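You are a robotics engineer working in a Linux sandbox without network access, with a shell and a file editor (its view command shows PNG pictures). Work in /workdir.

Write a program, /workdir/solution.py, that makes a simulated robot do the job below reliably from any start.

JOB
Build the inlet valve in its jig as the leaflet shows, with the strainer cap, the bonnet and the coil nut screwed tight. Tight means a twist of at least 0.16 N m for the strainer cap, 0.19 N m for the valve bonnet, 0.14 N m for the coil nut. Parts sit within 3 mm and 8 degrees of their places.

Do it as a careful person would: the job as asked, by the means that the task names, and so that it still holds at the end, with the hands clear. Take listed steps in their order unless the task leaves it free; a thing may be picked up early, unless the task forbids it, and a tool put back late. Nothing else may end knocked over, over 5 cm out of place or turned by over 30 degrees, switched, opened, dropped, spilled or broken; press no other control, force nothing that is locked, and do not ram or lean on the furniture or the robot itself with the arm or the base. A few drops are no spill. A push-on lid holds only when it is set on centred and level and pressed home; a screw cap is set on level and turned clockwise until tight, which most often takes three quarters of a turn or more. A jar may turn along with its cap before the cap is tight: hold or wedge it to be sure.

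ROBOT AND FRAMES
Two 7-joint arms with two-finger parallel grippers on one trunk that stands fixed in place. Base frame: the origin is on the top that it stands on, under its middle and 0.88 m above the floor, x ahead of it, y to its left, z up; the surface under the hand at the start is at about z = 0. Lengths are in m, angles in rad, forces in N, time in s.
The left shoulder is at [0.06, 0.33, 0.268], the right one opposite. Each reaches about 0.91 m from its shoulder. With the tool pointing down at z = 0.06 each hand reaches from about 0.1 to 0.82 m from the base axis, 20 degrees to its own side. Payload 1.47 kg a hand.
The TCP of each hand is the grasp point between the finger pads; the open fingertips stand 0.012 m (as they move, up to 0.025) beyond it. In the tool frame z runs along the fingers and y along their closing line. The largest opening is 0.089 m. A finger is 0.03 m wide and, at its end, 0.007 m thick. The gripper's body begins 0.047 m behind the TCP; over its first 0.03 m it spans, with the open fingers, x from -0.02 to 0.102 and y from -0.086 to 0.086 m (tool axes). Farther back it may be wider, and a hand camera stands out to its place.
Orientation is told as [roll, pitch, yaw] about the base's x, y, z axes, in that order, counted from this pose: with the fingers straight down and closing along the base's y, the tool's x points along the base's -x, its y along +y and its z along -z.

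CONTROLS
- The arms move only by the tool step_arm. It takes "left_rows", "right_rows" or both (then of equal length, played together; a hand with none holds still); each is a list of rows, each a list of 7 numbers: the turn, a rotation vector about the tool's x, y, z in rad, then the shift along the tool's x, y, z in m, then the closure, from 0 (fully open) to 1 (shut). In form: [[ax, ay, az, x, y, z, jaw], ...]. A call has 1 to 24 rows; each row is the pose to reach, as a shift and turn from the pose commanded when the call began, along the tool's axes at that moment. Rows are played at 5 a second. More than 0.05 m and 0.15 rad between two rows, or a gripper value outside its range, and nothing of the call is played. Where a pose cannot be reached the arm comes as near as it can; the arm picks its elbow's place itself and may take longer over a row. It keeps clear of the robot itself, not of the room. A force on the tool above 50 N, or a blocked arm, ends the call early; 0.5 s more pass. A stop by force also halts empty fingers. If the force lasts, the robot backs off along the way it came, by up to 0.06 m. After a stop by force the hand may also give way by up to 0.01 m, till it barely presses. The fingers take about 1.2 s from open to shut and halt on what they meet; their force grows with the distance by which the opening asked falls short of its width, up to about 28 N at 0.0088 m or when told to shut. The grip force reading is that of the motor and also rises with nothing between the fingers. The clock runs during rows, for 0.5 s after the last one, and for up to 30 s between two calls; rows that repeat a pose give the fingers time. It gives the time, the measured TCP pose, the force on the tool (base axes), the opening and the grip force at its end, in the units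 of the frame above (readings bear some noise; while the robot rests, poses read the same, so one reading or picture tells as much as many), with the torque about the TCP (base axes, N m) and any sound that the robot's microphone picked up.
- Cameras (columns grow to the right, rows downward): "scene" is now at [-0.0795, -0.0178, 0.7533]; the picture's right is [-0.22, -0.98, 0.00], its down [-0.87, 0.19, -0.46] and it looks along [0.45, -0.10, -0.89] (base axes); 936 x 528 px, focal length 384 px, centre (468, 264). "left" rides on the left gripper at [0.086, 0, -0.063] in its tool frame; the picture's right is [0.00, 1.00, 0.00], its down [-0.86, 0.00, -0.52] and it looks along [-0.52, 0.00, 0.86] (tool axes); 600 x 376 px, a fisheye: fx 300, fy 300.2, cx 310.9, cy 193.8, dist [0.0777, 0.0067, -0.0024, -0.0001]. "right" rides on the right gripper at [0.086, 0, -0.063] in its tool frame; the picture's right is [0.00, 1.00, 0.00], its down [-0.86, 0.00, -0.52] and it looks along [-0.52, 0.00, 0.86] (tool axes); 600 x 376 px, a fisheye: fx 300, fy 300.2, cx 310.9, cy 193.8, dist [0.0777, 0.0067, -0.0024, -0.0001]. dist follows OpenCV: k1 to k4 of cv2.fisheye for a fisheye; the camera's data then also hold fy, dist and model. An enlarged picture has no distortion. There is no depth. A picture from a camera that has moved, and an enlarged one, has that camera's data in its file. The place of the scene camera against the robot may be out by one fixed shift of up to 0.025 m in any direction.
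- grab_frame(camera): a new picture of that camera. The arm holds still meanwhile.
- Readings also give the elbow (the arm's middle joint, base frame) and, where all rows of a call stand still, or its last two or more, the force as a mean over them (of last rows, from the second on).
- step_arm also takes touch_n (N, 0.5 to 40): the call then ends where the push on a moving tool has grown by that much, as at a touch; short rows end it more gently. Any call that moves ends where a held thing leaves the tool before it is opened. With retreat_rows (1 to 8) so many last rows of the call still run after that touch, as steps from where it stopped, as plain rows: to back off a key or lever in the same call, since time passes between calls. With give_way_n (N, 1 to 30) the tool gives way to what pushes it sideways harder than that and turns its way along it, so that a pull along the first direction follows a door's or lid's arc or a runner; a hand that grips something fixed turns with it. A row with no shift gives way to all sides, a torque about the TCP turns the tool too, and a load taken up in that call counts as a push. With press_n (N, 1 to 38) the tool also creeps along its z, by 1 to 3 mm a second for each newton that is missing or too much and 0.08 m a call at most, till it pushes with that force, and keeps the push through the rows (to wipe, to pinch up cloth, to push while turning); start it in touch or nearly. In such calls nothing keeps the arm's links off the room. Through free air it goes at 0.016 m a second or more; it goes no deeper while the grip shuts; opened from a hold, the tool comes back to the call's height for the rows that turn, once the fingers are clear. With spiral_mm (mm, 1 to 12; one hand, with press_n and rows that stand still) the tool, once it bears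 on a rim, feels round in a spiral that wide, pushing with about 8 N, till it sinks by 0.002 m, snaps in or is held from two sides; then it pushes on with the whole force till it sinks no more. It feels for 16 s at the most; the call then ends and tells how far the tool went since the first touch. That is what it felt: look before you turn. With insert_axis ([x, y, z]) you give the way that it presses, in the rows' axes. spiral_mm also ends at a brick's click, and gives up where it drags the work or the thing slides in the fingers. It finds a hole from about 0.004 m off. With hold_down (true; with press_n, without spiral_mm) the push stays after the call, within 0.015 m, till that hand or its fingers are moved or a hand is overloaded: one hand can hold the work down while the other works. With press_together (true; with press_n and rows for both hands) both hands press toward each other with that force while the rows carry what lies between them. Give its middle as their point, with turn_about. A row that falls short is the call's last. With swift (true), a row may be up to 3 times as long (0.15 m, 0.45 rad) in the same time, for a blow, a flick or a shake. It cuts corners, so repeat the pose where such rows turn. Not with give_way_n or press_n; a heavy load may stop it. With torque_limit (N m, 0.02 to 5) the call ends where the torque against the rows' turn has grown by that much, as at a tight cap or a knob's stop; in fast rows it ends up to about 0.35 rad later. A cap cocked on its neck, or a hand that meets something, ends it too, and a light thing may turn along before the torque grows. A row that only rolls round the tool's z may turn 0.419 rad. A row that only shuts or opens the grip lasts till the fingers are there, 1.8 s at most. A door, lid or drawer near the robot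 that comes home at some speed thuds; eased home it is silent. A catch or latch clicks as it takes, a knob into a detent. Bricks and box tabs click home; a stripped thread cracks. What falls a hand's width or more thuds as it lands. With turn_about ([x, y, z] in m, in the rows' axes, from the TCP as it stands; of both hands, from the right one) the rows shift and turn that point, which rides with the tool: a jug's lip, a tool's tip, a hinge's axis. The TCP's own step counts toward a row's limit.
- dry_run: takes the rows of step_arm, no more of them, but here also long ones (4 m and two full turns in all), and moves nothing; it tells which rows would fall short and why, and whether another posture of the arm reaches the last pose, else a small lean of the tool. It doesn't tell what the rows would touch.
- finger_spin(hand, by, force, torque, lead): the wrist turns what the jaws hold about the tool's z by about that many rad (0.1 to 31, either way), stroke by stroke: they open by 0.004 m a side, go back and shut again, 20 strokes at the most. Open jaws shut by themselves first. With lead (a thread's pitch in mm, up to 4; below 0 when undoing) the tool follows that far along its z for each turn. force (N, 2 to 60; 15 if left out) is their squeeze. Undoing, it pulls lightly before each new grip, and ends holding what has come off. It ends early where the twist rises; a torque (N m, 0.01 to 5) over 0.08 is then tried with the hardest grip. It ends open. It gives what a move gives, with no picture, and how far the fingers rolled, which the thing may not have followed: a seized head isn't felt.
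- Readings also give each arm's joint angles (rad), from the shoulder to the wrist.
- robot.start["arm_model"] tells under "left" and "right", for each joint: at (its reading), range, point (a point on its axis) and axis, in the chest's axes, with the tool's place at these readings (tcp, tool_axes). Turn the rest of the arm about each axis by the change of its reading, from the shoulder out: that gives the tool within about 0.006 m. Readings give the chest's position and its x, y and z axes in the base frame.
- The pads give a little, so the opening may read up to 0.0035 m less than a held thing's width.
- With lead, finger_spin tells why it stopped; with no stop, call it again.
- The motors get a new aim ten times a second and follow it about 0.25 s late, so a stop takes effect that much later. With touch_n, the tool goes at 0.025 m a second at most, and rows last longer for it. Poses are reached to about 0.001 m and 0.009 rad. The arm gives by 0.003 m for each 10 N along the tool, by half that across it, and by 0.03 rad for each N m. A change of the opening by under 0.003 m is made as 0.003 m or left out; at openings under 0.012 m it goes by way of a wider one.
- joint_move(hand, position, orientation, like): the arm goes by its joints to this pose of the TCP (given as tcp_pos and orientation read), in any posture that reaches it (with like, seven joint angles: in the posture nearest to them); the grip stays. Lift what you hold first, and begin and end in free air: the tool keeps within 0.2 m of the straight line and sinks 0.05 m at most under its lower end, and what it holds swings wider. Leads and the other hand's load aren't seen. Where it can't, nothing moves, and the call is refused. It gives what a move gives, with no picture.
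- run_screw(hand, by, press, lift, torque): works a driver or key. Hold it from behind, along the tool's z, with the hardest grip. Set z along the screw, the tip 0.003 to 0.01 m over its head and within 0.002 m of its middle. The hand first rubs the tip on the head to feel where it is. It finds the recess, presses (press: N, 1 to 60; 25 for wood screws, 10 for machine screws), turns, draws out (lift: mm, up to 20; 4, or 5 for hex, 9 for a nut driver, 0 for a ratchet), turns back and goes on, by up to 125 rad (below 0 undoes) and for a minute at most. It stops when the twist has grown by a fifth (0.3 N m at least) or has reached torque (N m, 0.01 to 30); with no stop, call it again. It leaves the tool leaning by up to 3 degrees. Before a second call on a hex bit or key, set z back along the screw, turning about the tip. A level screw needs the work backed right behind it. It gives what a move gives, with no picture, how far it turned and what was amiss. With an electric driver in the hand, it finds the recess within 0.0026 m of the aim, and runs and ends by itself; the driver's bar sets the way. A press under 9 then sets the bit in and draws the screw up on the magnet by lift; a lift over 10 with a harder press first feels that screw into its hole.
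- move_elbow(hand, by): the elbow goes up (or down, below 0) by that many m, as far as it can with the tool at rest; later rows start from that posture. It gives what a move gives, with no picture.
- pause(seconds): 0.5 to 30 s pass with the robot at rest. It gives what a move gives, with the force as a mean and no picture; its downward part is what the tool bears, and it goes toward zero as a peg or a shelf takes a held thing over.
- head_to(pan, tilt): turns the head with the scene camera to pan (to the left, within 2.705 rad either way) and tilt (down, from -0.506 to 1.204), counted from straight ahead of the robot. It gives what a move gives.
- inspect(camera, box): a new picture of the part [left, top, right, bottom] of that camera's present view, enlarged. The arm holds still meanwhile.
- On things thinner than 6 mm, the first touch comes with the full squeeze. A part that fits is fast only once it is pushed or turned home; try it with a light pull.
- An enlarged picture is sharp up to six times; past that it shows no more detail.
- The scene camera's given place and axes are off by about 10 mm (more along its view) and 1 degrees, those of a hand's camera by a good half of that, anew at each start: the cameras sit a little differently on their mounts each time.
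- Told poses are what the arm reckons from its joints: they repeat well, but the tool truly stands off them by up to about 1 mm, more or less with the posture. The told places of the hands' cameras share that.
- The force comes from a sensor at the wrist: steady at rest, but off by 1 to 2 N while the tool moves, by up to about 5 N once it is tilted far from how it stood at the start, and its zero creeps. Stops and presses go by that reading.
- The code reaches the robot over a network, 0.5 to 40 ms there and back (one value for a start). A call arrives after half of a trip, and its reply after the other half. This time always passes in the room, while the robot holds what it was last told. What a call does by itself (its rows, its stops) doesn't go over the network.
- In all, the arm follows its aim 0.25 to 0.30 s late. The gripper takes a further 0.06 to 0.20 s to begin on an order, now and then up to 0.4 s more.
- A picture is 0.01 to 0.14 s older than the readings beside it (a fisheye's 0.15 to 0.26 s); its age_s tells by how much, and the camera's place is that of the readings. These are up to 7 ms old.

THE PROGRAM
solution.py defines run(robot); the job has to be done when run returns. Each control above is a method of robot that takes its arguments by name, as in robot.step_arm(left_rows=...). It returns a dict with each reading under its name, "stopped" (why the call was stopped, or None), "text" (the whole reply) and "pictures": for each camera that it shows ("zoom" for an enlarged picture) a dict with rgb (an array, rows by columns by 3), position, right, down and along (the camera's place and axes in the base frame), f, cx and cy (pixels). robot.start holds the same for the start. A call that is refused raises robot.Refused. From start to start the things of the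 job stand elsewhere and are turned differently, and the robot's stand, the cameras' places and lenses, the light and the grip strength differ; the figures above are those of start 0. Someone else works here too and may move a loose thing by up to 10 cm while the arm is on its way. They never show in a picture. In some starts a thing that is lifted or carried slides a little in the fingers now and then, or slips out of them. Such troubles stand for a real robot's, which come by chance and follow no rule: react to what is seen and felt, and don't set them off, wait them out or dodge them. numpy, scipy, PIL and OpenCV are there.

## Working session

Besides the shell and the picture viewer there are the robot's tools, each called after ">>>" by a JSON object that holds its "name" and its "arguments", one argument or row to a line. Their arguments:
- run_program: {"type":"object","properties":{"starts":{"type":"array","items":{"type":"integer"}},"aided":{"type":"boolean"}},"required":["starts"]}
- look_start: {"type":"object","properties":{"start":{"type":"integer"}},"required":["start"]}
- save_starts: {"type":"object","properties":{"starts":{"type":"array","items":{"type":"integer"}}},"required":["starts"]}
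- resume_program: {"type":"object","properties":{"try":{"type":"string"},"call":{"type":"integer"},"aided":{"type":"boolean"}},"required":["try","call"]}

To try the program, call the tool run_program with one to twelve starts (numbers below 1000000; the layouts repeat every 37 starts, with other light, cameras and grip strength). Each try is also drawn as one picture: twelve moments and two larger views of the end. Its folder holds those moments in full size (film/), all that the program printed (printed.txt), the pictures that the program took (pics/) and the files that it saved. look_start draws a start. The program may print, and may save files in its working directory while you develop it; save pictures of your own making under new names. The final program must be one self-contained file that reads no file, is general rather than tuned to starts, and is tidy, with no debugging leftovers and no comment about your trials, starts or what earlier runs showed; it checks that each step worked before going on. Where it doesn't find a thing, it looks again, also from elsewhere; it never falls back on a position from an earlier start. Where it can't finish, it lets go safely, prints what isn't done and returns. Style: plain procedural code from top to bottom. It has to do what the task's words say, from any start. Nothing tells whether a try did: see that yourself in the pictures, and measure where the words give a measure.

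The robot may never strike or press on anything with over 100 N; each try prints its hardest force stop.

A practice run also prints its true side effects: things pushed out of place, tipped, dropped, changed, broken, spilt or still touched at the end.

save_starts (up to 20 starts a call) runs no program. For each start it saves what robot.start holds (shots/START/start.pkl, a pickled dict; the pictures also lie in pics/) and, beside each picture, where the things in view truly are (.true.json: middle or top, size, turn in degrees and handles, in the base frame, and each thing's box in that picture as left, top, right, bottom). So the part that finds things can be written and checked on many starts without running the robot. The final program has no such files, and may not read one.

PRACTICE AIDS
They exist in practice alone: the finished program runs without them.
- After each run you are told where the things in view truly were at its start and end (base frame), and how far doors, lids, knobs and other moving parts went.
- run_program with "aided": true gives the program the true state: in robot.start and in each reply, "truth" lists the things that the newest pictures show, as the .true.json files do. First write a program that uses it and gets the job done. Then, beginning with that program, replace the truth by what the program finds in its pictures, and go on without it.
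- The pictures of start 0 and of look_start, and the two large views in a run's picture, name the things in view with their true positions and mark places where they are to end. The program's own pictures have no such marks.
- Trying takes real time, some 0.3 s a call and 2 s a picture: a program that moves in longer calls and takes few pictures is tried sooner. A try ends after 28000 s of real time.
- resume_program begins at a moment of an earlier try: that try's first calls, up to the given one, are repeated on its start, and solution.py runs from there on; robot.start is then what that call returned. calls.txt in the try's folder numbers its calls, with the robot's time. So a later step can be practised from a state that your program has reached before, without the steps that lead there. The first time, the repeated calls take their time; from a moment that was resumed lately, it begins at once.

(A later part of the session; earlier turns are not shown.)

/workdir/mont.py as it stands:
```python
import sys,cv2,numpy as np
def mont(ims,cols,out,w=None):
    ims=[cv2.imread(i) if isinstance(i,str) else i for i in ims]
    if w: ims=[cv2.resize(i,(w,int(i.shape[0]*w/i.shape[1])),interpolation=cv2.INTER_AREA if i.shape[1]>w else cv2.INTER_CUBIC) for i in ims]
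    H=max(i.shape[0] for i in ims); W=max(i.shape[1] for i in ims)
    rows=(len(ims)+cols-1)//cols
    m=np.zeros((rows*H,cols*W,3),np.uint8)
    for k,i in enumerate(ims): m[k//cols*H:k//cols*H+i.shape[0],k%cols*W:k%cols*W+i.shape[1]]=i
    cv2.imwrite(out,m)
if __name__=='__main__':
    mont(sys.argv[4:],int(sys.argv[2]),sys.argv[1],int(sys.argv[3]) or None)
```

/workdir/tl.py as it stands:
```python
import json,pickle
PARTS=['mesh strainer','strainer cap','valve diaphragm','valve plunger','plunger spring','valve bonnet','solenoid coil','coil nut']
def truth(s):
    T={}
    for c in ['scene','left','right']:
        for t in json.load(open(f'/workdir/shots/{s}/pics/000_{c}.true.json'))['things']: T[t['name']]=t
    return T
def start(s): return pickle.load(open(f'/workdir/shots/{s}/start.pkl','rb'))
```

View /workdir/pics/b.png

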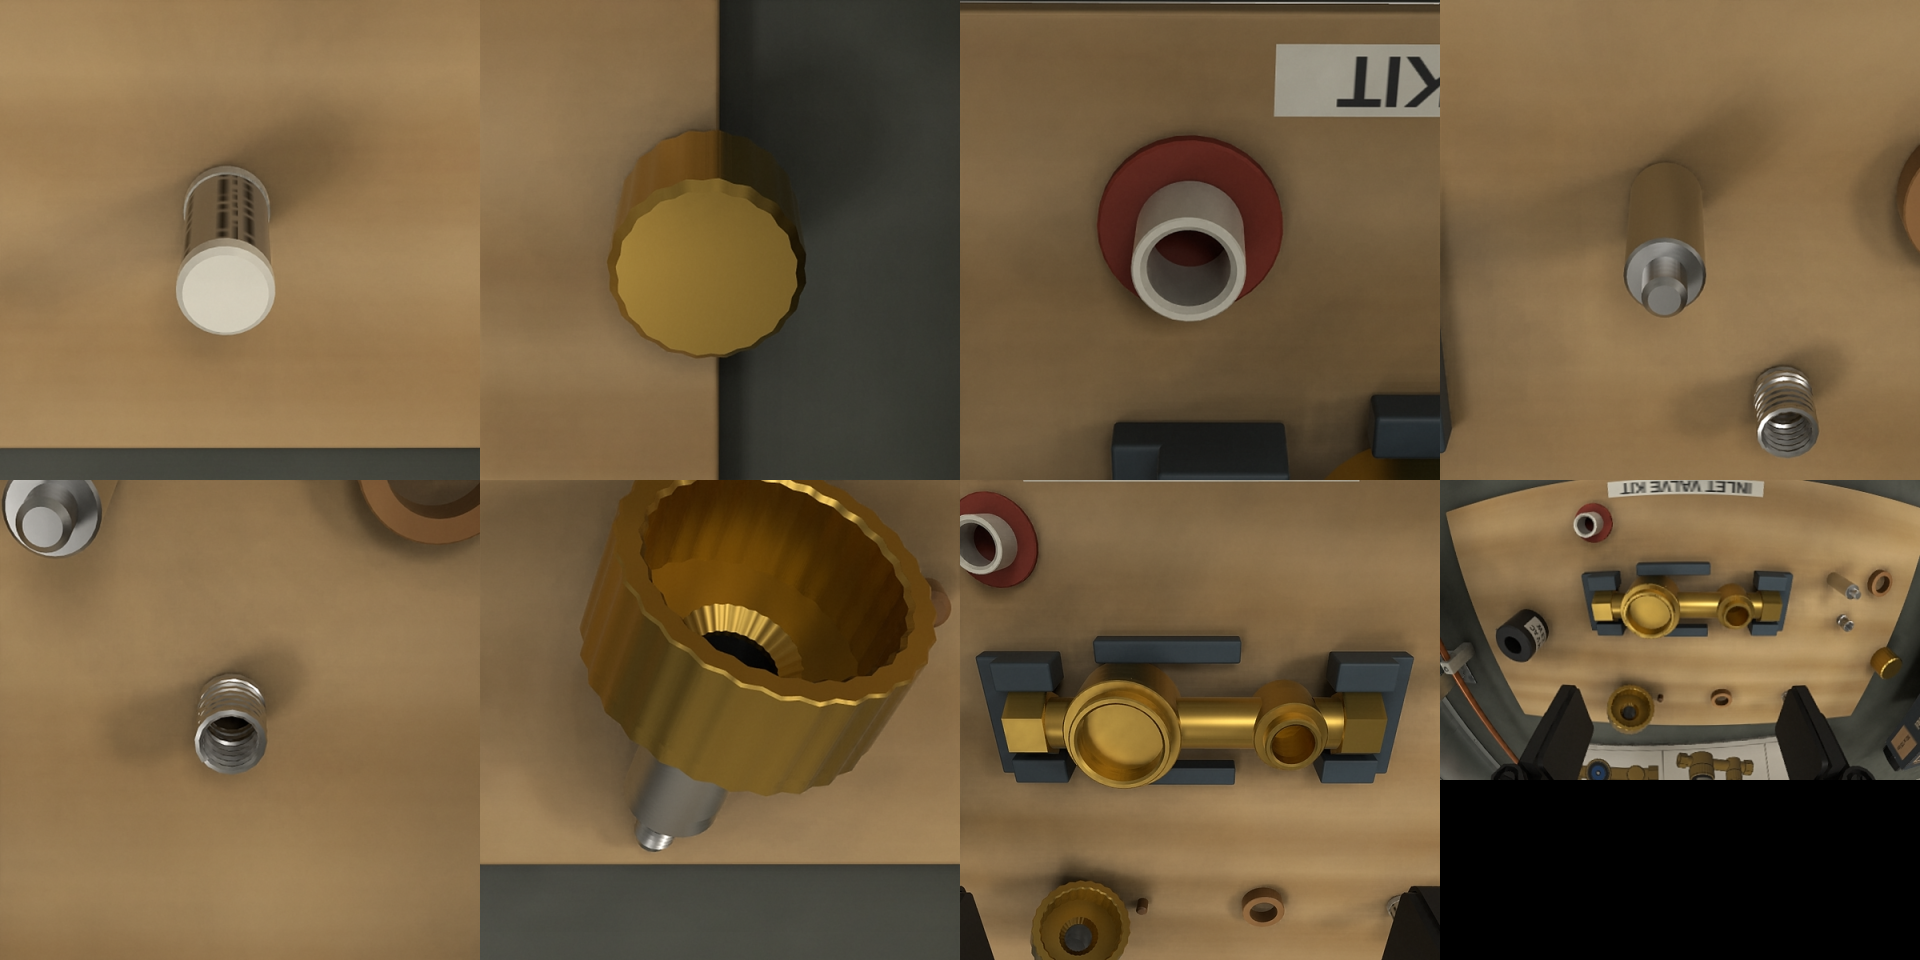

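```bash
cd /workdir; python3 - <<'E'
from tl import *
import collections
D=collections.defaultdict(lambda: collections.defaultdict(list))
for s in range(37):
    for n,t in truth(s).items():
        if n in PARTS: continue
        D[n][(tuple(t['centre']),tuple(t.get('size',())),t.get('yaw'),t.get('tilt'))].append(s)
for n,d in D.items():
    print(n,len(d))
    for k,v in list(d.items())[:(40 if 'leaf' in n else 4)]: print('   ',k if 'leaf' not in n else (k[0],k[2]),v if len(v)<8 else len(v))
print(truth(3)['valve leaflet'])
import numpy as np
for s in range(0,37,4):
    st=start(s); print(s,[(c,p['f'],p['cx'],p['cy'],p.get('fy'),p.get('dist'),p['rgb'].shape) for c,p in st['pictures'].items() if c!='right'])
E
```

```text
blower switch 2
    ((0.314, -0.525, 0.246), (), None, None) 33
    ((0.314, -0.575, 0.246), (), None, None) [16, 20, 28, 32]
humidity dial 2
    ((0.315, -0.485, 0.348), (), None, None) 31
    ((0.315, -0.535, 0.348), (), None, None) [16, 20, 28, 32]
power switch 2
    ((0.314, -0.445, 0.246), (), None, None) 33
    ((0.314, -0.495, 0.246), (), None, None) [16, 20, 28, 32]
humidifier door 3
    ((0.268, -0.789, 0.297), (), None, None) 12
    ((0.268, -0.788, 0.297), (), None, None) [10, 13, 24, 25]
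    ((0.268, -0.839, 0.297), (), None, None) [32]
water valve lever 2
    ((0.206, -0.475, 0.065), (), None, None) 30
    ((0.206, -0.525, 0.065), (), None, None) [16, 20, 28, 32]
old pad frame 1
    ((0.338, -0.79, 0.269), (0.272, 0.057, 0.396), -90.0, 0) [0, 9, 19, 26, 31, 35]
inlet valve body 2
    ((0.265, -0.119, 0.03), (0.154, 0.048, 0.035), -90.0, 0) 29
    ((0.265, -0.169, 0.03), (0.154, 0.048, 0.035), -90.0, 0) [16, 20, 28, 32]
valve kit board 2
    ((0.3, -0.12, 0.015), (0.48, 0.28, 0.03), -90.0, 0) 32
    ((0.3, -0.17, 0.015), (0.48, 0.28, 0.03), -90.0, 0) [16, 20, 28, 32]
valve leaflet 34
    ((0.617, -0.076, 0.133), -94.0) [1]
    ((0.622, -0.021, 0.133), -87.0) [2]
    ((0.59, -0.097, 0.133), -84.0) [3]
    ((0.621, -0.133, 0.133), -103.0) [4]
    ((0.593, -0.06, 0.133), -84.0) [5]
    ((0.632, -0.153, 0.133), -100.0) [6]
    ((0.603, -0.039, 0.133), -95.0) [7]
    ((0.618, -0.165, 0.133), -87.0) [8]
    ((0.634, -0.148, 0.133), -73.0) [10]
    ((0.591, -0.049, 0.133), -85.0) [11]
    ((0.613, -0.061, 0.133), -100.0) [12]
    ((0.614, -0.136, 0.133), -85.0) [13]
    ((0.577, -0.136, 0.133), -94.0) [14]
    ((0.61, -0.176, 0.133), -88.0) [15]
    ((0.611, -0.192, 0.133), -82.0) [16]
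    ((0.626, -0.049, 0.133), -73.0) [17]
    ((0.639, -0.148, 0.133), -73.0) [18]
    ((0.602, -0.144, 0.133), -92.0) [19]
    ((0.618, -0.052, 0.133), -84.0) [20]
    ((0.622, -0.191, 0.133), -93.0) [21]
    ((0.619, -0.052, 0.133), -78.0) [22]
    ((0.622, -0.054, 0.133), -82.0) [23]
    ((0.628, -0.077, 0.133), -101.0) [24]
    ((0.568, -0.169, 0.133), -86.0) [25]
    ((0.622, -0.137, 0.133), -98.0) [26]
    ((0.586, -0.162, 0.133), -88.0) [27]
    ((0.605, -0.118, 0.133), -96.0) [28]
    ((0.613, -0.072, 0.133), -84.0) [29]
    ((0.609, -0.02, 0.133), -84.0) [30]
    ((0.627, -0.245, 0.133), -85.0) [32]
    ((0.615, -0.147, 0.133), -92.0) [33]
    ((0.623, -0.073, 0.133), -96.0) [34]
    ((0.61, -0.092, 0.133), -88.0) [35]
    ((0.595, -0.105, 0.133), -83.0) [36]
water panel carton 2
    ((0.323, 0.338, 0.082), (0.346, 0.264, 0.05), -90.0, 0) 14
    ((0.323, 0.288, 0.082), (0.346, 0.264, 0.05), -90.0, 0) [16, 20, 28]
scaly water panel 1
    ((0.338, -0.79, 0.274), (0.253, 0.041, 0.333), -90.0, 0) [6, 9, 10]
old distribution tray 1
    ((0.338, -0.79, 0.444), (0.264, 0.071, 0.05), -90.0, 0) [9, 35]
new pad frame 1
    ((0.392, 0.421, 0.029), (0.272, 0.057, 0.396), -92.0, 90) [23, 27]
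{'name': 'valve leaflet', 'centre': [0.59, -0.097, 0.133], 'size': [0.42, 0.193, 0.265], 'yaw': -84.0, 'tilt': 0, 'foot_top_z': [0.0, 0.265], 'box': [319, 147, 663, 416]}
0 [('scene', 384.4, 468.0, 264.0, None, None, (528, 936, 3)), ('left', 300.0, 310.9, 193.8, 300.2, array([ 0.0777,  0.0067, -0.0024, -0.0001]), (376, 600, 3))]
4 [('scene', 434.8, 468.0, 264.0, None, None, (528, 936, 3)), ('left', 300.0, 310.9, 193.8, 300.2, array([ 0.0777,  0.0067, -0.0024, -0.0001]), (376, 600, 3))]
8 [('scene', 317.6, 468.0, 264.0, None, None, (528, 936, 3)), ('left', 300.0, 310.9, 193.8, 300.2, array([ 0.0777,  0.0067, -0.0024, -0.0001]), (376, 600, 3))]
12 [('scene', 415.9, 468.0, 264.0, None, None, (528, 936, 3)), ('left', 300.0, 310.9, 193.8, 300.2, array([ 0.0777,  0.0067, -0.0024, -0.0001]), (376, 600, 3))]
16 [('scene', 408.8, 468.0, 264.0, None, None, (528, 936, 3)), ('left', 300.0, 310.9, 193.8, 300.2, array([ 0.0777,  0.0067, -0.0024, -0.0001]), (376, 600, 3))]
20 [('scene', 335.3, 468.0, 264.0, None, None, (528, 936, 3)), ('left', 300.0, 310.9, 193.8, 300.2, array([ 0.0777,  0.0067, -0.0024, -0.0001]), (376, 600, 3))]
24 [('scene', 322.8, 468.0, 264.0, None, None, (528, 936, 3)), ('left', 300.0, 310.9, 193.8, 300.2, array([ 0.0777,  0.0067, -0.0024, -0.0001]), (376, 600, 3))]
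28 [('scene', 336.7, 468.0, 264.0, None, None, (528, 936, 3)), ('left', 300.0, 310.9, 193.8, 300.2, array([ 0.0777,  0.0067, -0.0024, -0.0001]), (376, 600, 3))]
32 [('scene', 415.4, 468.0, 264.0, None, None, (528, 936, 3)), ('left', 300.0, 310.9, 193.8, 300.2, array([ 0.0777,  0.0067, -0.0024, -0.0001]), (376, 600, 3))]
36 [('scene', 324.2, 468.0, 264.0, None, None, (528, 936, 3)), ('left', 300.0, 310.9, 193.8, 300.2, array([ 0.0777,  0.0067, -0.0024, -0.0001]), (376, 600, 3))]
```

```bash
cd /workdir
cat > solution.py <<'E'
import numpy as np, time, cv2, pickle
from scipy.spatial.transform import Rotation as Rot
R0=np.diag([-1.,1,-1])
def pose(r,h): return np.array(r[h+'_tcp_pos']), Rot.from_euler('xyz',r[h+'_orientation']).as_matrix()@R0
def run(robot):
    t0=time.time()
    r=robot.joint_move(hand='left',position=[0.35,0.3,0.35],orientation=[0,0,0])
    r=robot.joint_move(hand='right',position=[0.33,-0.03,0.15],orientation=[0,0,0])
    h='right'
    def show(tag,r): print(tag,r['t'],r[h+'_tcp_pos'],r[h+'_orientation'],r[h+'_joint angles'],r[h+'_contact_force'],r[h+'_grip_width'],r[h+'_gripper_force'],r['stopped'],list(r['pictures']),round(time.time()-t0,1))
    show('jm',r)
    for i in range(2): r=robot.pause(seconds=0.5); show('pause',r)
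    for d in [0,0.0002,0.0002,0.0002,0.0002,0.0002,-0.0002,-0.0002,-0.0002,0.01,-0.01]:
        r=robot.step_arm(right_rows=[[0,0,0,d,0,0,0]]); show(f'x{d}',r)
        if abs(d)>0.001: r=robot.pause(seconds=0.5); show('pause',r)
    for a in [0.002,0.002,0.002,-0.002]:
        r=robot.step_arm(right_rows=[[0,0,a,0,0,0,0]]); show(f'rz{a}',r)
    for a in [0.002,0.002,-0.004]:
        r=robot.step_arm(right_rows=[[0,a,0,0,0,0,0]]); show(f'ry{a}',r)
    r=robot.step_arm(right_rows=[[0,0,0.15*k,0,0,0,0] for k in range(1,11)]); show('rz1.5',r)
    r=robot.pause(seconds=0.5); show('pause',r)
    r=robot.step_arm(right_rows=[[0,0,-0.15*k,0,0,0,0] for k in range(1,11)]); show('rz-1.5',r)
    r=robot.step_arm(right_rows=[[0,0,0,-0.005*k,0,0.01*k,0] for k in range(1,10)]); show('down',r)
    for j in [0,0.25,0.5,0.65,0.8,0.9,1.0]:
        r=robot.step_arm(right_rows=[[0,0,0,0,0,0,j]]); show(f'jaw{j}',r)
        r=robot.step_arm(right_rows=[[0,0,0,0,0,0.002*k,j] for k in range(1,24)],touch_n=3); show('touch',r)
        if j==0: print(r['text'])
        r=robot.pause(seconds=0.5); show('pause',r)
        r=robot.step_arm(right_rows=[[0,0,0,0,0,-0.015,j]]); show('up',r)
    d=robot.dry_run(right_rows=[[0,0,0,-0.6,0,0,0]]); print(d)
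E
```

```text
(no output)
```

>>> {"name": "run_program", "arguments": {
  "starts": [13]
}}

```text
start 13: the program ran to its end; ended at 71 s after 57 calls; force stops 2, the hardest at 72 N; side effects: none; picture: runs/007_start13/film.png
truly, at the start (base frame, m): mesh strainer middle [0.424, -0.134, 0.03], turned 45.0 degrees; valve diaphragm middle [0.282, 0.08, 0.022], turned -90.0 degrees; valve plunger middle [0.275, -0.294, 0.033], turned 119.0 degrees; plunger spring middle [0.411, -0.075, 0.02], turned 93.0 degrees; solenoid coil middle [0.19, -0.308, 0.03], turned -42.0 degrees; strainer cap middle [0.301, 0.019, 0.024], turned 174.0 degrees; valve bonnet middle [0.42, -0.261, 0.029], turned -77.0 degrees; coil nut middle [0.36, -0.061, 0.019], turned 160.0 degrees; power switch middle [0.314, -0.445, 0.246], turned to 0.0 degrees (shut 0.0, open 70.0); humidity dial middle [0.315, -0.485, 0.348], turned to 0.0 degrees (shut 0.0, open 270.0); blower switch middle [0.314, -0.525, 0.246], turned to 0.0 degrees (shut 0.0, open 70.0); water valve lever middle [0.206, -0.475, 0.065], turned to 0.0 degrees (shut 0.0, open 90.0); valve leaflet middle [0.614, -0.136, 0.133], turned -85.0 degrees; valve kit board middle [0.3, -0.12, 0.015], turned -90.0 degrees; inlet valve body middle [0.265, -0.119, 0.03], turned -90.0 degrees; humidifier door middle [0.268, -0.788, 0.297], turned to 0.1 degrees (shut 0.0, open 112.0)
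truly, at the end (base frame, m): mesh strainer middle [0.424, -0.134, 0.03], turned 45.0 degrees; valve diaphragm middle [0.282, 0.08, 0.022], turned -90.0 degrees; valve plunger middle [0.275, -0.294, 0.033], turned 119.0 degrees; plunger spring middle [0.411, -0.075, 0.02], turned 93.0 degrees; solenoid coil middle [0.19, -0.308, 0.03], turned -42.0 degrees; strainer cap middle [0.301, 0.019, 0.024], turned 174.0 degrees; valve bonnet middle [0.42, -0.261, 0.029], turned -77.0 degrees; coil nut middle [0.36, -0.061, 0.019], turned 160.0 degrees; power switch middle [0.314, -0.445, 0.246], turned to 0.0 degrees (shut 0.0, open 70.0); blower switch middle [0.314, -0.525, 0.246], turned to 0.0 degrees (shut 0.0, open 70.0); water valve lever middle [0.206, -0.475, 0.065], turned to 0.0 degrees (shut 0.0, open 90.0); water panel carton middle [0.323, 0.338, 0.082], turned -90.0 degrees; inlet valve body middle [0.265, -0.119, 0.03], turned -90.0 degrees; valve kit board middle [0.3, -0.12, 0.015], turned -90.0 degrees; new pad frame middle [0.392, 0.421, 0.029], turned -92.0 degrees; valve leaflet middle [0.614, -0.136, 0.133], turned -85.0 degrees
truly, parts that move: power switch turns from 0 (shut) to 70 (open) degrees: 0 at the start, 0 to 0 on the way, 0 at the end; humidity dial turns from 0 (shut) to 270 (open) degrees: 0 at the start, 0 to 0 on the way, 0 at the end; blower switch turns from 0 (shut) to 70 (open) degrees: 0 at the start, 0 to 0 on the way, 0 at the end; water valve lever turns from 0 (shut) to 90 (open) degrees: 0 at the start, 0 to 0 on the way, 0 at the end; humidifier door turns from 0 (shut) to 112 (open) degrees: 0.1 at the start, 0.1 to 0.1 on the way, 0.1 at the end
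] 0.018 0.0 None [] 29.8
touch 57.4 [0.2942, -0.3716, 0.2422] [-0.098, -0.138, 0.602] [-0.929, -1.216, 0.492, 2.765, 0.572, 1.428, 1.784] [-0.7, 0.3, -0.2] 0.018 0.1 stopped in row 14 (right hand): the force on the tool changed by as much as was asked; the commanded pose now lies on the row's line, as far along as the tool got [] 31.3
pause 58.4 [0.2942, -0.3716, 0.2422] [-0.098, -0.138, 0.602] [-0.929, -1.216, 0.492, 2.765, 0.572, 1.428, 1.784] [-0.7, 0.3, -0.3] 0.018 0.0 None [] 31.9
up 59.1 [0.291, -0.372, 0.2572] [-0.098, -0.138, 0.602] [-0.935, -1.218, 0.459, 2.728, 0.543, 1.466, 1.785] [-0.5, -0.1, 0.2] 0.018 0.0 None [] 32.3
jaw0.9 60.2 [0.2911, -0.3719, 0.2571] [-0.098, -0.138, 0.602] [-0.935, -1.218, 0.461, 2.728, 0.543, 1.466, 1.785] [-0.3, -0.3, 0.1] 0.008 0.1 None [] 32.8
touch 64.4 [0.2967, -0.3722, 0.2241] [-0.099, -0.138, 0.6] [-0.909, -1.213, 0.522, 2.813, 0.602, 1.375, 1.785] [-1.5, 0.1, 0.0] 0.008 0.1 stopped in row 18 (right hand): the force on the tool changed by as much as was asked; the commanded pose now lies on the row's line, as far along as the tool got [] 34.8
pause 65.4 [0.2967, -0.3721, 0.2242] [-0.099, -0.14, 0.6] [-0.909, -1.213, 0.522, 2.812, 0.602, 1.375, 1.785] [-1.7, 0.2, -0.5] 0.008 0.0 None [] 35.5
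up 66.1 [0.2946, -0.3714, 0.2392] [-0.099, -0.138, 0.6] [-0.916, -1.216, 0.492, 2.775, 0.574, 1.415, 1.791] [-0.3, 0.1, -0.2] 0.008 0.0 None [] 35.9
jaw1.0 67.3 [0.2946, -0.3714, 0.2392] [-0.099, -0.138, 0.6] [-0.916, -1.216, 0.494, 2.775, 0.574, 1.415, 1.791] [-0.4, -0.3, -0.1] 0.0 21.2 None [] 36.5
touch 69.7 [0.2974, -0.3715, 0.2241] [-0.099, -0.138, 0.6] [-0.906, -1.21, 0.524, 2.812, 0.602, 1.372, 1.789] [-0.1, 0.0, 0.1] 0.0 21.1 stopped in row 10 (right hand): the force on the tool changed by as much as was asked; the commanded pose now lies on the row's line, as far along as the tool got [] 37.6
pause 70.7 [0.2974, -0.3714, 0.2242] [-0.099, -0.138, 0.6] [-0.906, -1.21, 0.524, 2.812, 0.602, 1.372, 1.789] [-0.4, -0.2, 0.0] 0.0 20.7 None [] 38.4
up 71.4 [0.2942, -0.372, 0.2391] [-0.099, -0.14, 0.6] [-0.913, -1.215, 0.489, 2.777, 0.571, 1.412, 1.792] [0.0, -0.1, -0.1] 0.0 21.6 None [] 38.9
{'stopped': None, 'text': 'right hand would fall short: row 1 (row 1: the arm is stretched; short by 0.084 m and 0.0 rad; no clear posture reaches the last pose from here)', 'right hand would fall short': 'row 1 (row 1: the arm is stretched; short by 0.084 m and 0.0 rad; no clear posture reaches the last pose from here)', 'pictures': {}}
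```

```bash
cd /workdir; head -12 runs/007_start13/printed.txt | cut -c1-330
```

```text
jm 3.9 [0.2727, -0.381, 0.3273] [-0.017, -0.096, 0.653] [-0.841, -1.038, 0.276, 2.487, 0.328, 1.632, 1.822] [0.1, 0.7, -0.8] 0.0888 0.1 stopped (right hand): the force on the tool passed its limit at 72 N (the readings are from after the stop); the commanded pose is now the measured one [] 2.2
pause 4.9 [0.2719, -0.3817, 0.3274] [-0.016, -0.077, 0.672] [-0.838, -1.028, 0.283, 2.48, 0.314, 1.635, 1.812] [-2.8, -0.6, 0.9] 0.0888 0.1 None [] 2.8
pause 5.9 [0.2719, -0.3817, 0.3274] [-0.016, -0.077, 0.672] [-0.838, -1.028, 0.283, 2.48, 0.314, 1.635, 1.812] [-3.0, -0.3, 0.7] 0.0888 0.0 None [] 3.3
x0 6.6 [0.2719, -0.3817, 0.3274] [-0.016, -0.077, 0.672] [-0.838, -1.028, 0.283, 2.48, 0.314, 1.635, 1.812] [-2.8, -0.5, 0.8] 0.0888 0.1 None [] 3.8
x0.0002 7.3 [0.2718, -0.3817, 0.3275] [-0.014, -0.077, 0.672] [-0.838, -1.026, 0.283, 2.478, 0.314, 1.637, 1.812] [-1.7, 0.3, 0.4] 0.0888 0.1 None [] 4.2
x0.0002 8.1 [0.2718, -0.3817, 0.3275] [-0.014, -0.077, 0.672] [-0.838, -1.026, 0.284, 2.478, 0.314, 1.637, 1.812] [-1.7, 0.4, 0.4] 0.0888 0.1 None [] 4.6
x0.0002 8.8 [0.2718, -0.3817, 0.3275] [-0.014, -0.077, 0.672] [-0.838, -1.026, 0.284, 2.478, 0.314, 1.637, 1.812] [-1.8, 0.2, 0.5] 0.0888 0.1 None [] 5.0
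x0.0002 9.5 [0.2718, -0.3817, 0.3275] [-0.014, -0.077, 0.672] [-0.838, -1.026, 0.284, 2.478, 0.314, 1.637, 1.812] [-1.7, 0.2, 0.3] 0.0888 0.0 None [] 5.4
x0.0002 10.2 [0.2716, -0.3827, 0.3272] [-0.012, -0.075, 0.674] [-0.84, -1.023, 0.283, 2.478, 0.312, 1.637, 1.808] [-0.3, 0.0, -0.2] 0.0888 0.1 None [] 5.8
x-0.0002 11.0 [0.2716, -0.3827, 0.3273] [-0.01, -0.075, 0.674] [-0.84, -1.023, 0.283, 2.477, 0.311, 1.637, 1.808] [-0.4, 0.0, -0.6] 0.0888 0.1 None [] 6.2
x-0.0002 11.7 [0.2715, -0.3816, 0.3274] [-0.01, -0.077, 0.672] [-0.838, -1.025, 0.283, 2.478, 0.314, 1.639, 1.812] [-1.0, -0.2, -0.2] 0.0888 0.0 None [] 6.7
x-0.0002 12.4 [0.2715, -0.3816, 0.3274] [-0.01, -0.077, 0.672] [-0.838, -1.025, 0.283, 2.478, 0.314, 1.639, 1.812] [-1.0, -0.3, -0.2] 0.0888 0.0 None [] 7.2
```

View /workdir/runs/007_start13/film.png

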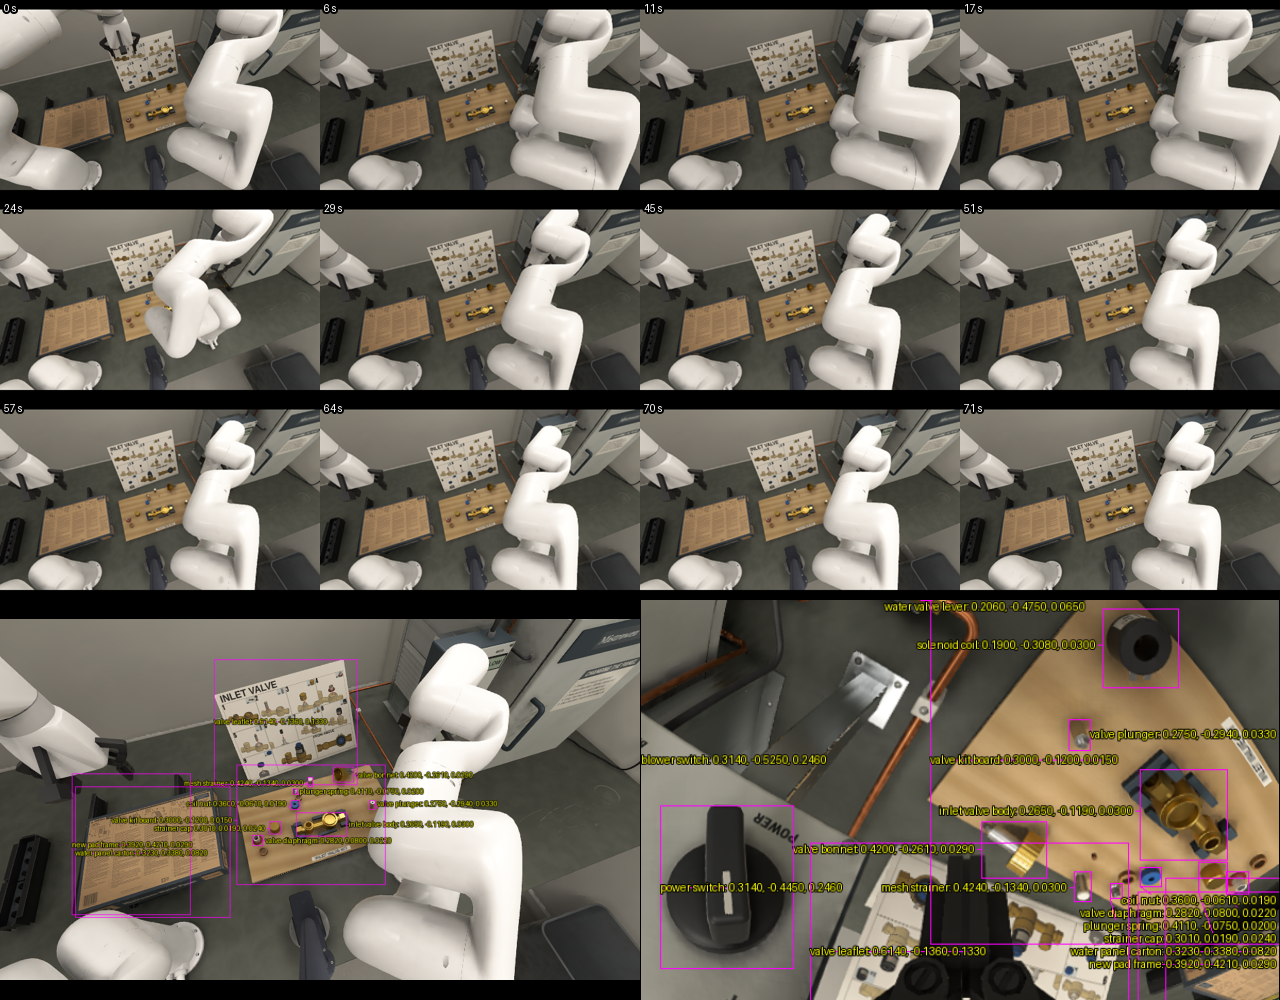

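```bash
cd /workdir; cat > solution.py <<'E'
import numpy as np, time, cv2, pickle
def run(robot):
    r=robot.joint_move(hand='left',position=[0.35,0.3,0.35],orientation=[0,0,0],like=robot.start['left_joint angles'])
    r=robot.step_arm(right_rows=[[0,0,0,-0.005*k,0.022*k,0,0] for k in range(1,11)])
    print(r['right_tcp_pos'],r['right_joint angles'],r['stopped'])
    r=robot.head_to(pan=-0.6,tilt=1.0)
    robot.grab_frame(camera='scene')
    robot.inspect(camera='scene',box=[330,100,760,340])
    r=robot.step_arm(right_rows=[[0,0,0,0,-0.022*k,0,0] for k in range(1,6)])
    for p,o in [([0.3,0.05,0.3],[0,0,-1.57]),([0.2,0.05,0.25],[-0.5,0,-1.57]),([0.45,0.05,0.3],[0,0,-1.57]),([0.25,0.1,0.25],[0,0,0]),([0.2,0.0,0.25],[0,0,1.0])]:
        try:
            r=robot.joint_move(hand='left',position=p,orientation=o,like=r['left_joint angles'])
        except robot.Refused as e: print(e); continue
        print(r['left_tcp_pos'],r['left_joint angles'],r['stopped'])
        r=robot.pause(seconds=0.5)
        robot.grab_frame(camera='left')
E
python3 - <<'E'
from tl import *
from mont import mont
ims=[]
for s in [1,3,6,7,8,10,11,31,9]:
    st=start(s); print(s,st['right_tcp_pos'],st['right_joint angles'],st['left_joint angles'])
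    ims.append(st['pictures']['right']['rgb'][...,::-1])
mont(ims,3,'pics/a.png')
E
```

```text
1 [0.2748, -0.2787, 0.3243] [0.963, -1.021, -0.398, 2.443, -0.337, 1.677, -2.431] [0.429, 0.145, 0.279, 1.641, -0.04, 1.361, -2.428]
3 [0.42, -0.33, 0.2925] [-1.038, -0.642, 0.799, 2.227, 0.452, 1.41, 2.717] [0.661, -0.316, 0.141, 1.962, 0.044, 1.492, -2.347]
6 [0.2785, -0.3698, 0.2688] [-0.97, -1.107, 0.494, 2.609, 0.44, 1.583, 2.414] [0.787, 0.084, 0.079, 1.681, -0.007, 1.377, -2.276]
7 [0.3422, -0.3118, 0.3667] [0.995, -0.833, -0.543, 2.187, -0.394, 1.698, -2.585] [0.45, 0.183, 0.283, 1.433, -0.051, 1.534, -2.412]
8 [0.4068, -0.2204, 0.2753] [1.356, -0.63, -0.834, 2.26, -0.463, 1.361, -2.409] [1.059, -0.365, -0.375, 2.04, -0.134, 1.443, -2.419]
10 [0.2673, -0.3777, 0.2662] [-0.958, -1.121, 0.454, 2.637, 0.408, 1.583, 2.398] [0.52, 0.204, 0.225, 1.676, -0.047, 1.265, -2.386]
11 [0.3582, -0.2917, 0.3337] [1.223, -0.89, -0.675, 2.241, -0.506, 1.656, -2.431] [0.815, -0.223, -0.129, 1.944, -0.028, 1.419, -2.449]
31 [0.1686, -0.6026, 0.3107] [-1.201, -0.639, 0.005, 2.365, 0.007, 1.417, 1.943] [0.829, -0.122, 0.105, 1.778, 0.012, 1.487, -2.213]
9 [0.1648, -0.6043, 0.3629] [-1.169, -0.614, -0.024, 2.201, -0.014, 1.555, 1.953] [0.494, 0.134, 0.195, 1.508, -0.026, 1.503, -2.454]
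```

View /workdir/pics/a.png

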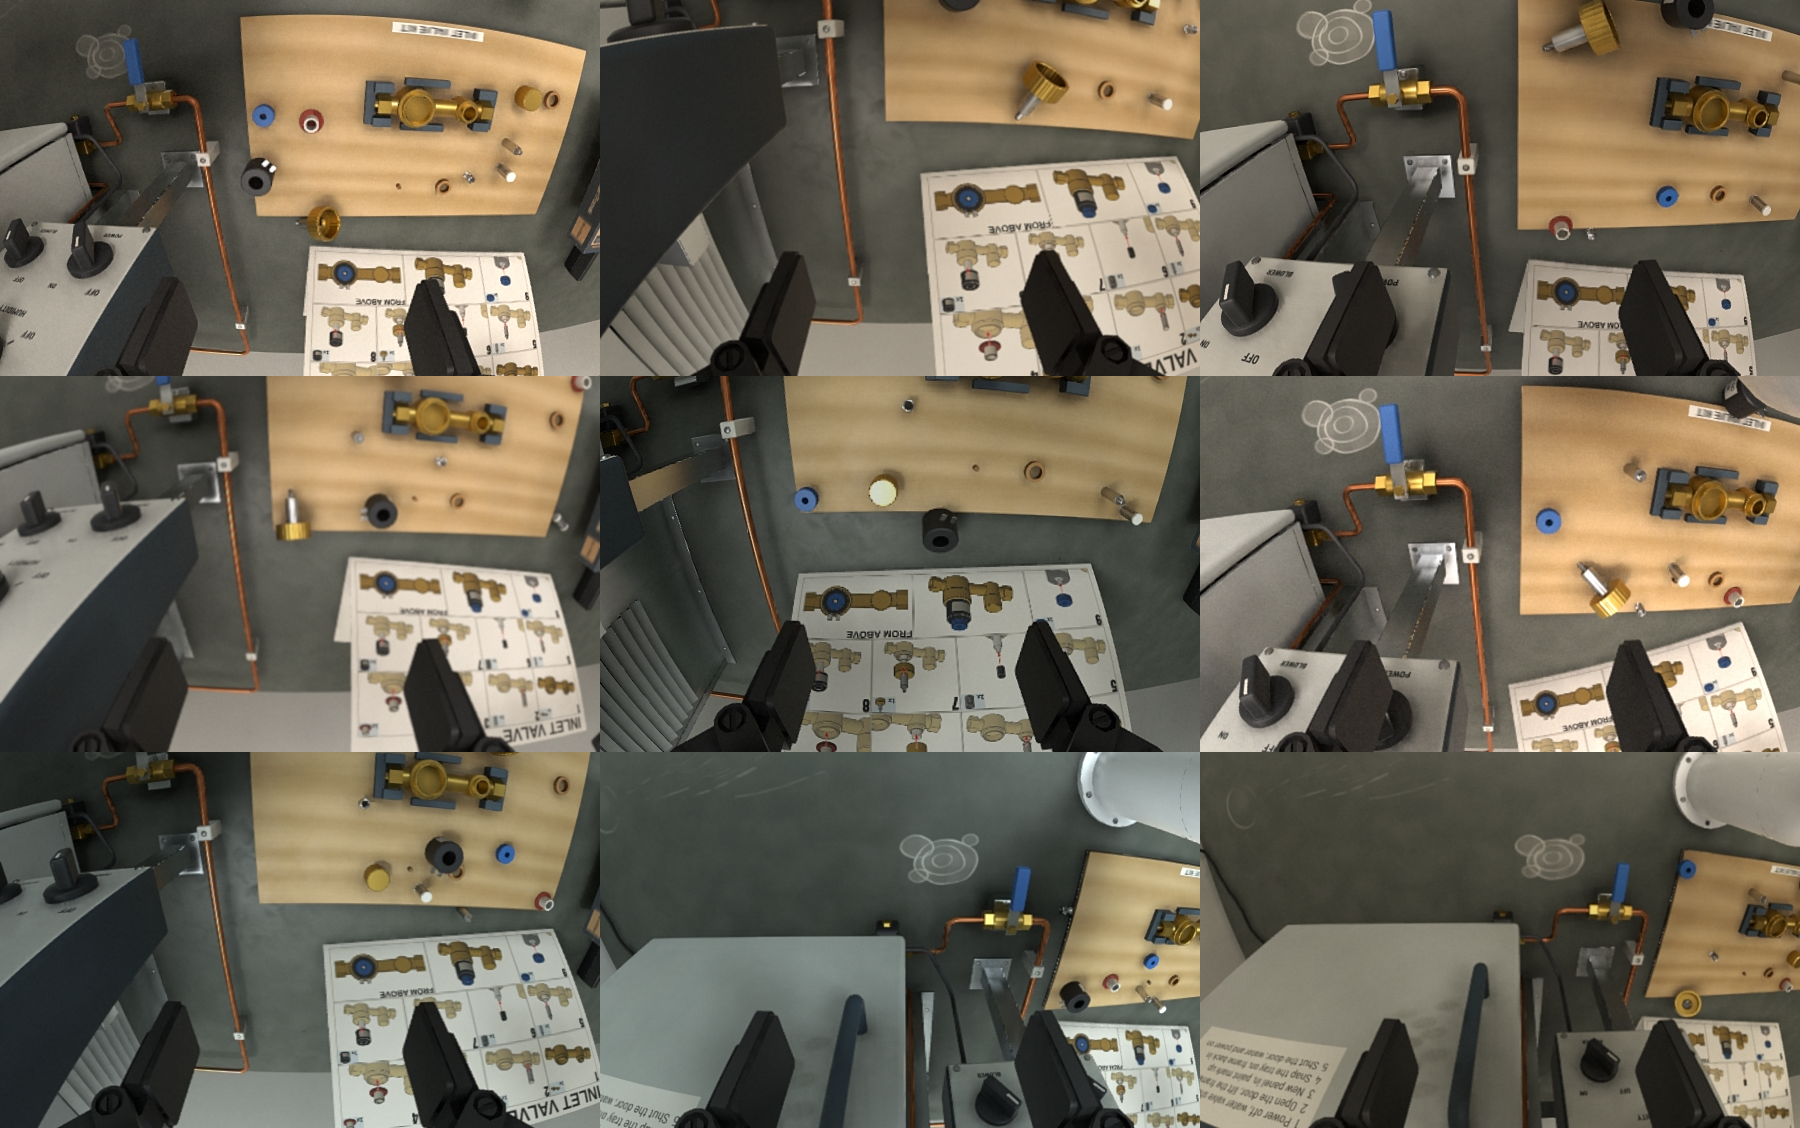

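```bash
cd /workdir; cat > tri.py <<'E'
from tl import *
import numpy as np
def ray(c,uv):
    x=(uv[0]-c['cx'])/c['f']; y=(uv[1]-c['cy'])/c.get('fy',c['f'])
    if c.get('model')=='fisheye':
        td=np.hypot(x,y); k=c['dist']; th=td
        for _ in range(20): th=td/(1+k[0]*th**2+k[1]*th**4+k[2]*th**6+k[3]*th**8)
        d=np.array([np.sin(th)*x/td,np.sin(th)*y/td,np.cos(th)])
    else: d=np.array([x,y,1]); d=d/np.linalg.norm(d)
    return np.array(c['position']),d[0]*np.array(c['right'])+d[1]*np.array(c['down'])+d[2]*np.array(c['along'])
def tri(obs):
    A=np.zeros((3,3));b=np.zeros(3);R=[ray(c,uv) for c,uv in obs]
    for o,d in R: M=np.eye(3)-np.outer(d,d);A+=M;b+=M@o
    p=np.linalg.solve(A,b)
    return p.round(3),round(max(np.linalg.norm(np.cross(p-o,d)) for o,d in R),3)
def onz(c,uv,z):
    o,d=ray(c,uv); return (o+d*(z-o[2])/d[2]).round(3)
E
python3 - <<'E'
from tri import *
C={s:start(s)['pictures']['right'] for s in [1,3,6,7,8,10,11,31,9]}
for n,o in dict(boxFL={1:(153,227),6:(248,268),10:(257,284),7:(186,122),11:(157,116)},boxBL={1:(165,265),7:(198,165),11:(167,177),3:(186,127)},
 clamp1={1:(203,160),6:(266,166),10:(270,178),7:(225,88),11:(207,81)},clamp2={1:(240,326),3:(254,282),7:(251,281),11:(239,284)},bend={1:(193,101),6:(262,96),10:(264,110),31:(443,172)},
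 lever={1:(131,40),6:(181,12),10:(189,29),31:(423,116),9:(422,113)},door={31:(302,186),9:(316,174),10:(92,136)},handle={31:(256,245),9:(281,214)},post={6:(228,175),10:(233,186),31:(392,222)},
 ).items(): print(n,tri([(C[s],uv) for s,uv in o.items()]))
print('leaf bottom 1',onz(C[1],(310,247),0),onz(C[1],(524,253),0), 'leaf10',onz(C[10],(309,309),0),onz(C[10],(540,246),0))
E
python3 - <<'E'
from tl import *
from mont import mont
ims=[]
for s in [8,23,27,4,11,3]:
    st=start(s); print(s,st['left_tcp_pos'])
    ims.append(st['pictures']['left']['rgb'][...,::-1])
mont(ims,3,'pics/a.png')
E
```

```text
boxFL (array([ 0.327, -0.409,  0.201]), np.float64(0.008))
boxBL (array([ 0.377, -0.409,  0.198]), np.float64(0.011))
clamp1 (array([ 0.329, -0.415,  0.057]), np.float64(0.009))
clamp2 (array([ 0.62 , -0.403,  0.098]), np.float64(0.008))
bend (array([ 0.263, -0.423,  0.029]), np.float64(0.008))
lever (array([ 0.177, -0.475,  0.07 ]), np.float64(0.01))
door (array([ 0.264, -0.605,  0.067]), np.float64(0.009))
handle (array([ 0.2  , -0.63 ,  0.245]), np.float64(0.005))
post (array([ 0.365, -0.475,  0.002]), np.float64(0.004))
leaf bottom 1 [ 0.529 -0.281  0.   ] [0.563 0.155 0.   ] leaf10 [ 0.619 -0.381  0.   ] [0.49  0.023 0.   ]
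8 [0.3737, 0.1173, 0.3452]
23 [0.3358, 0.2011, 0.3456]
27 [0.3556, 0.1632, 0.3649]
4 [0.386, 0.0598, 0.3339]
11 [0.3847, 0.0742, 0.3428]
3 [0.3174, 0.0454, 0.3662]
```

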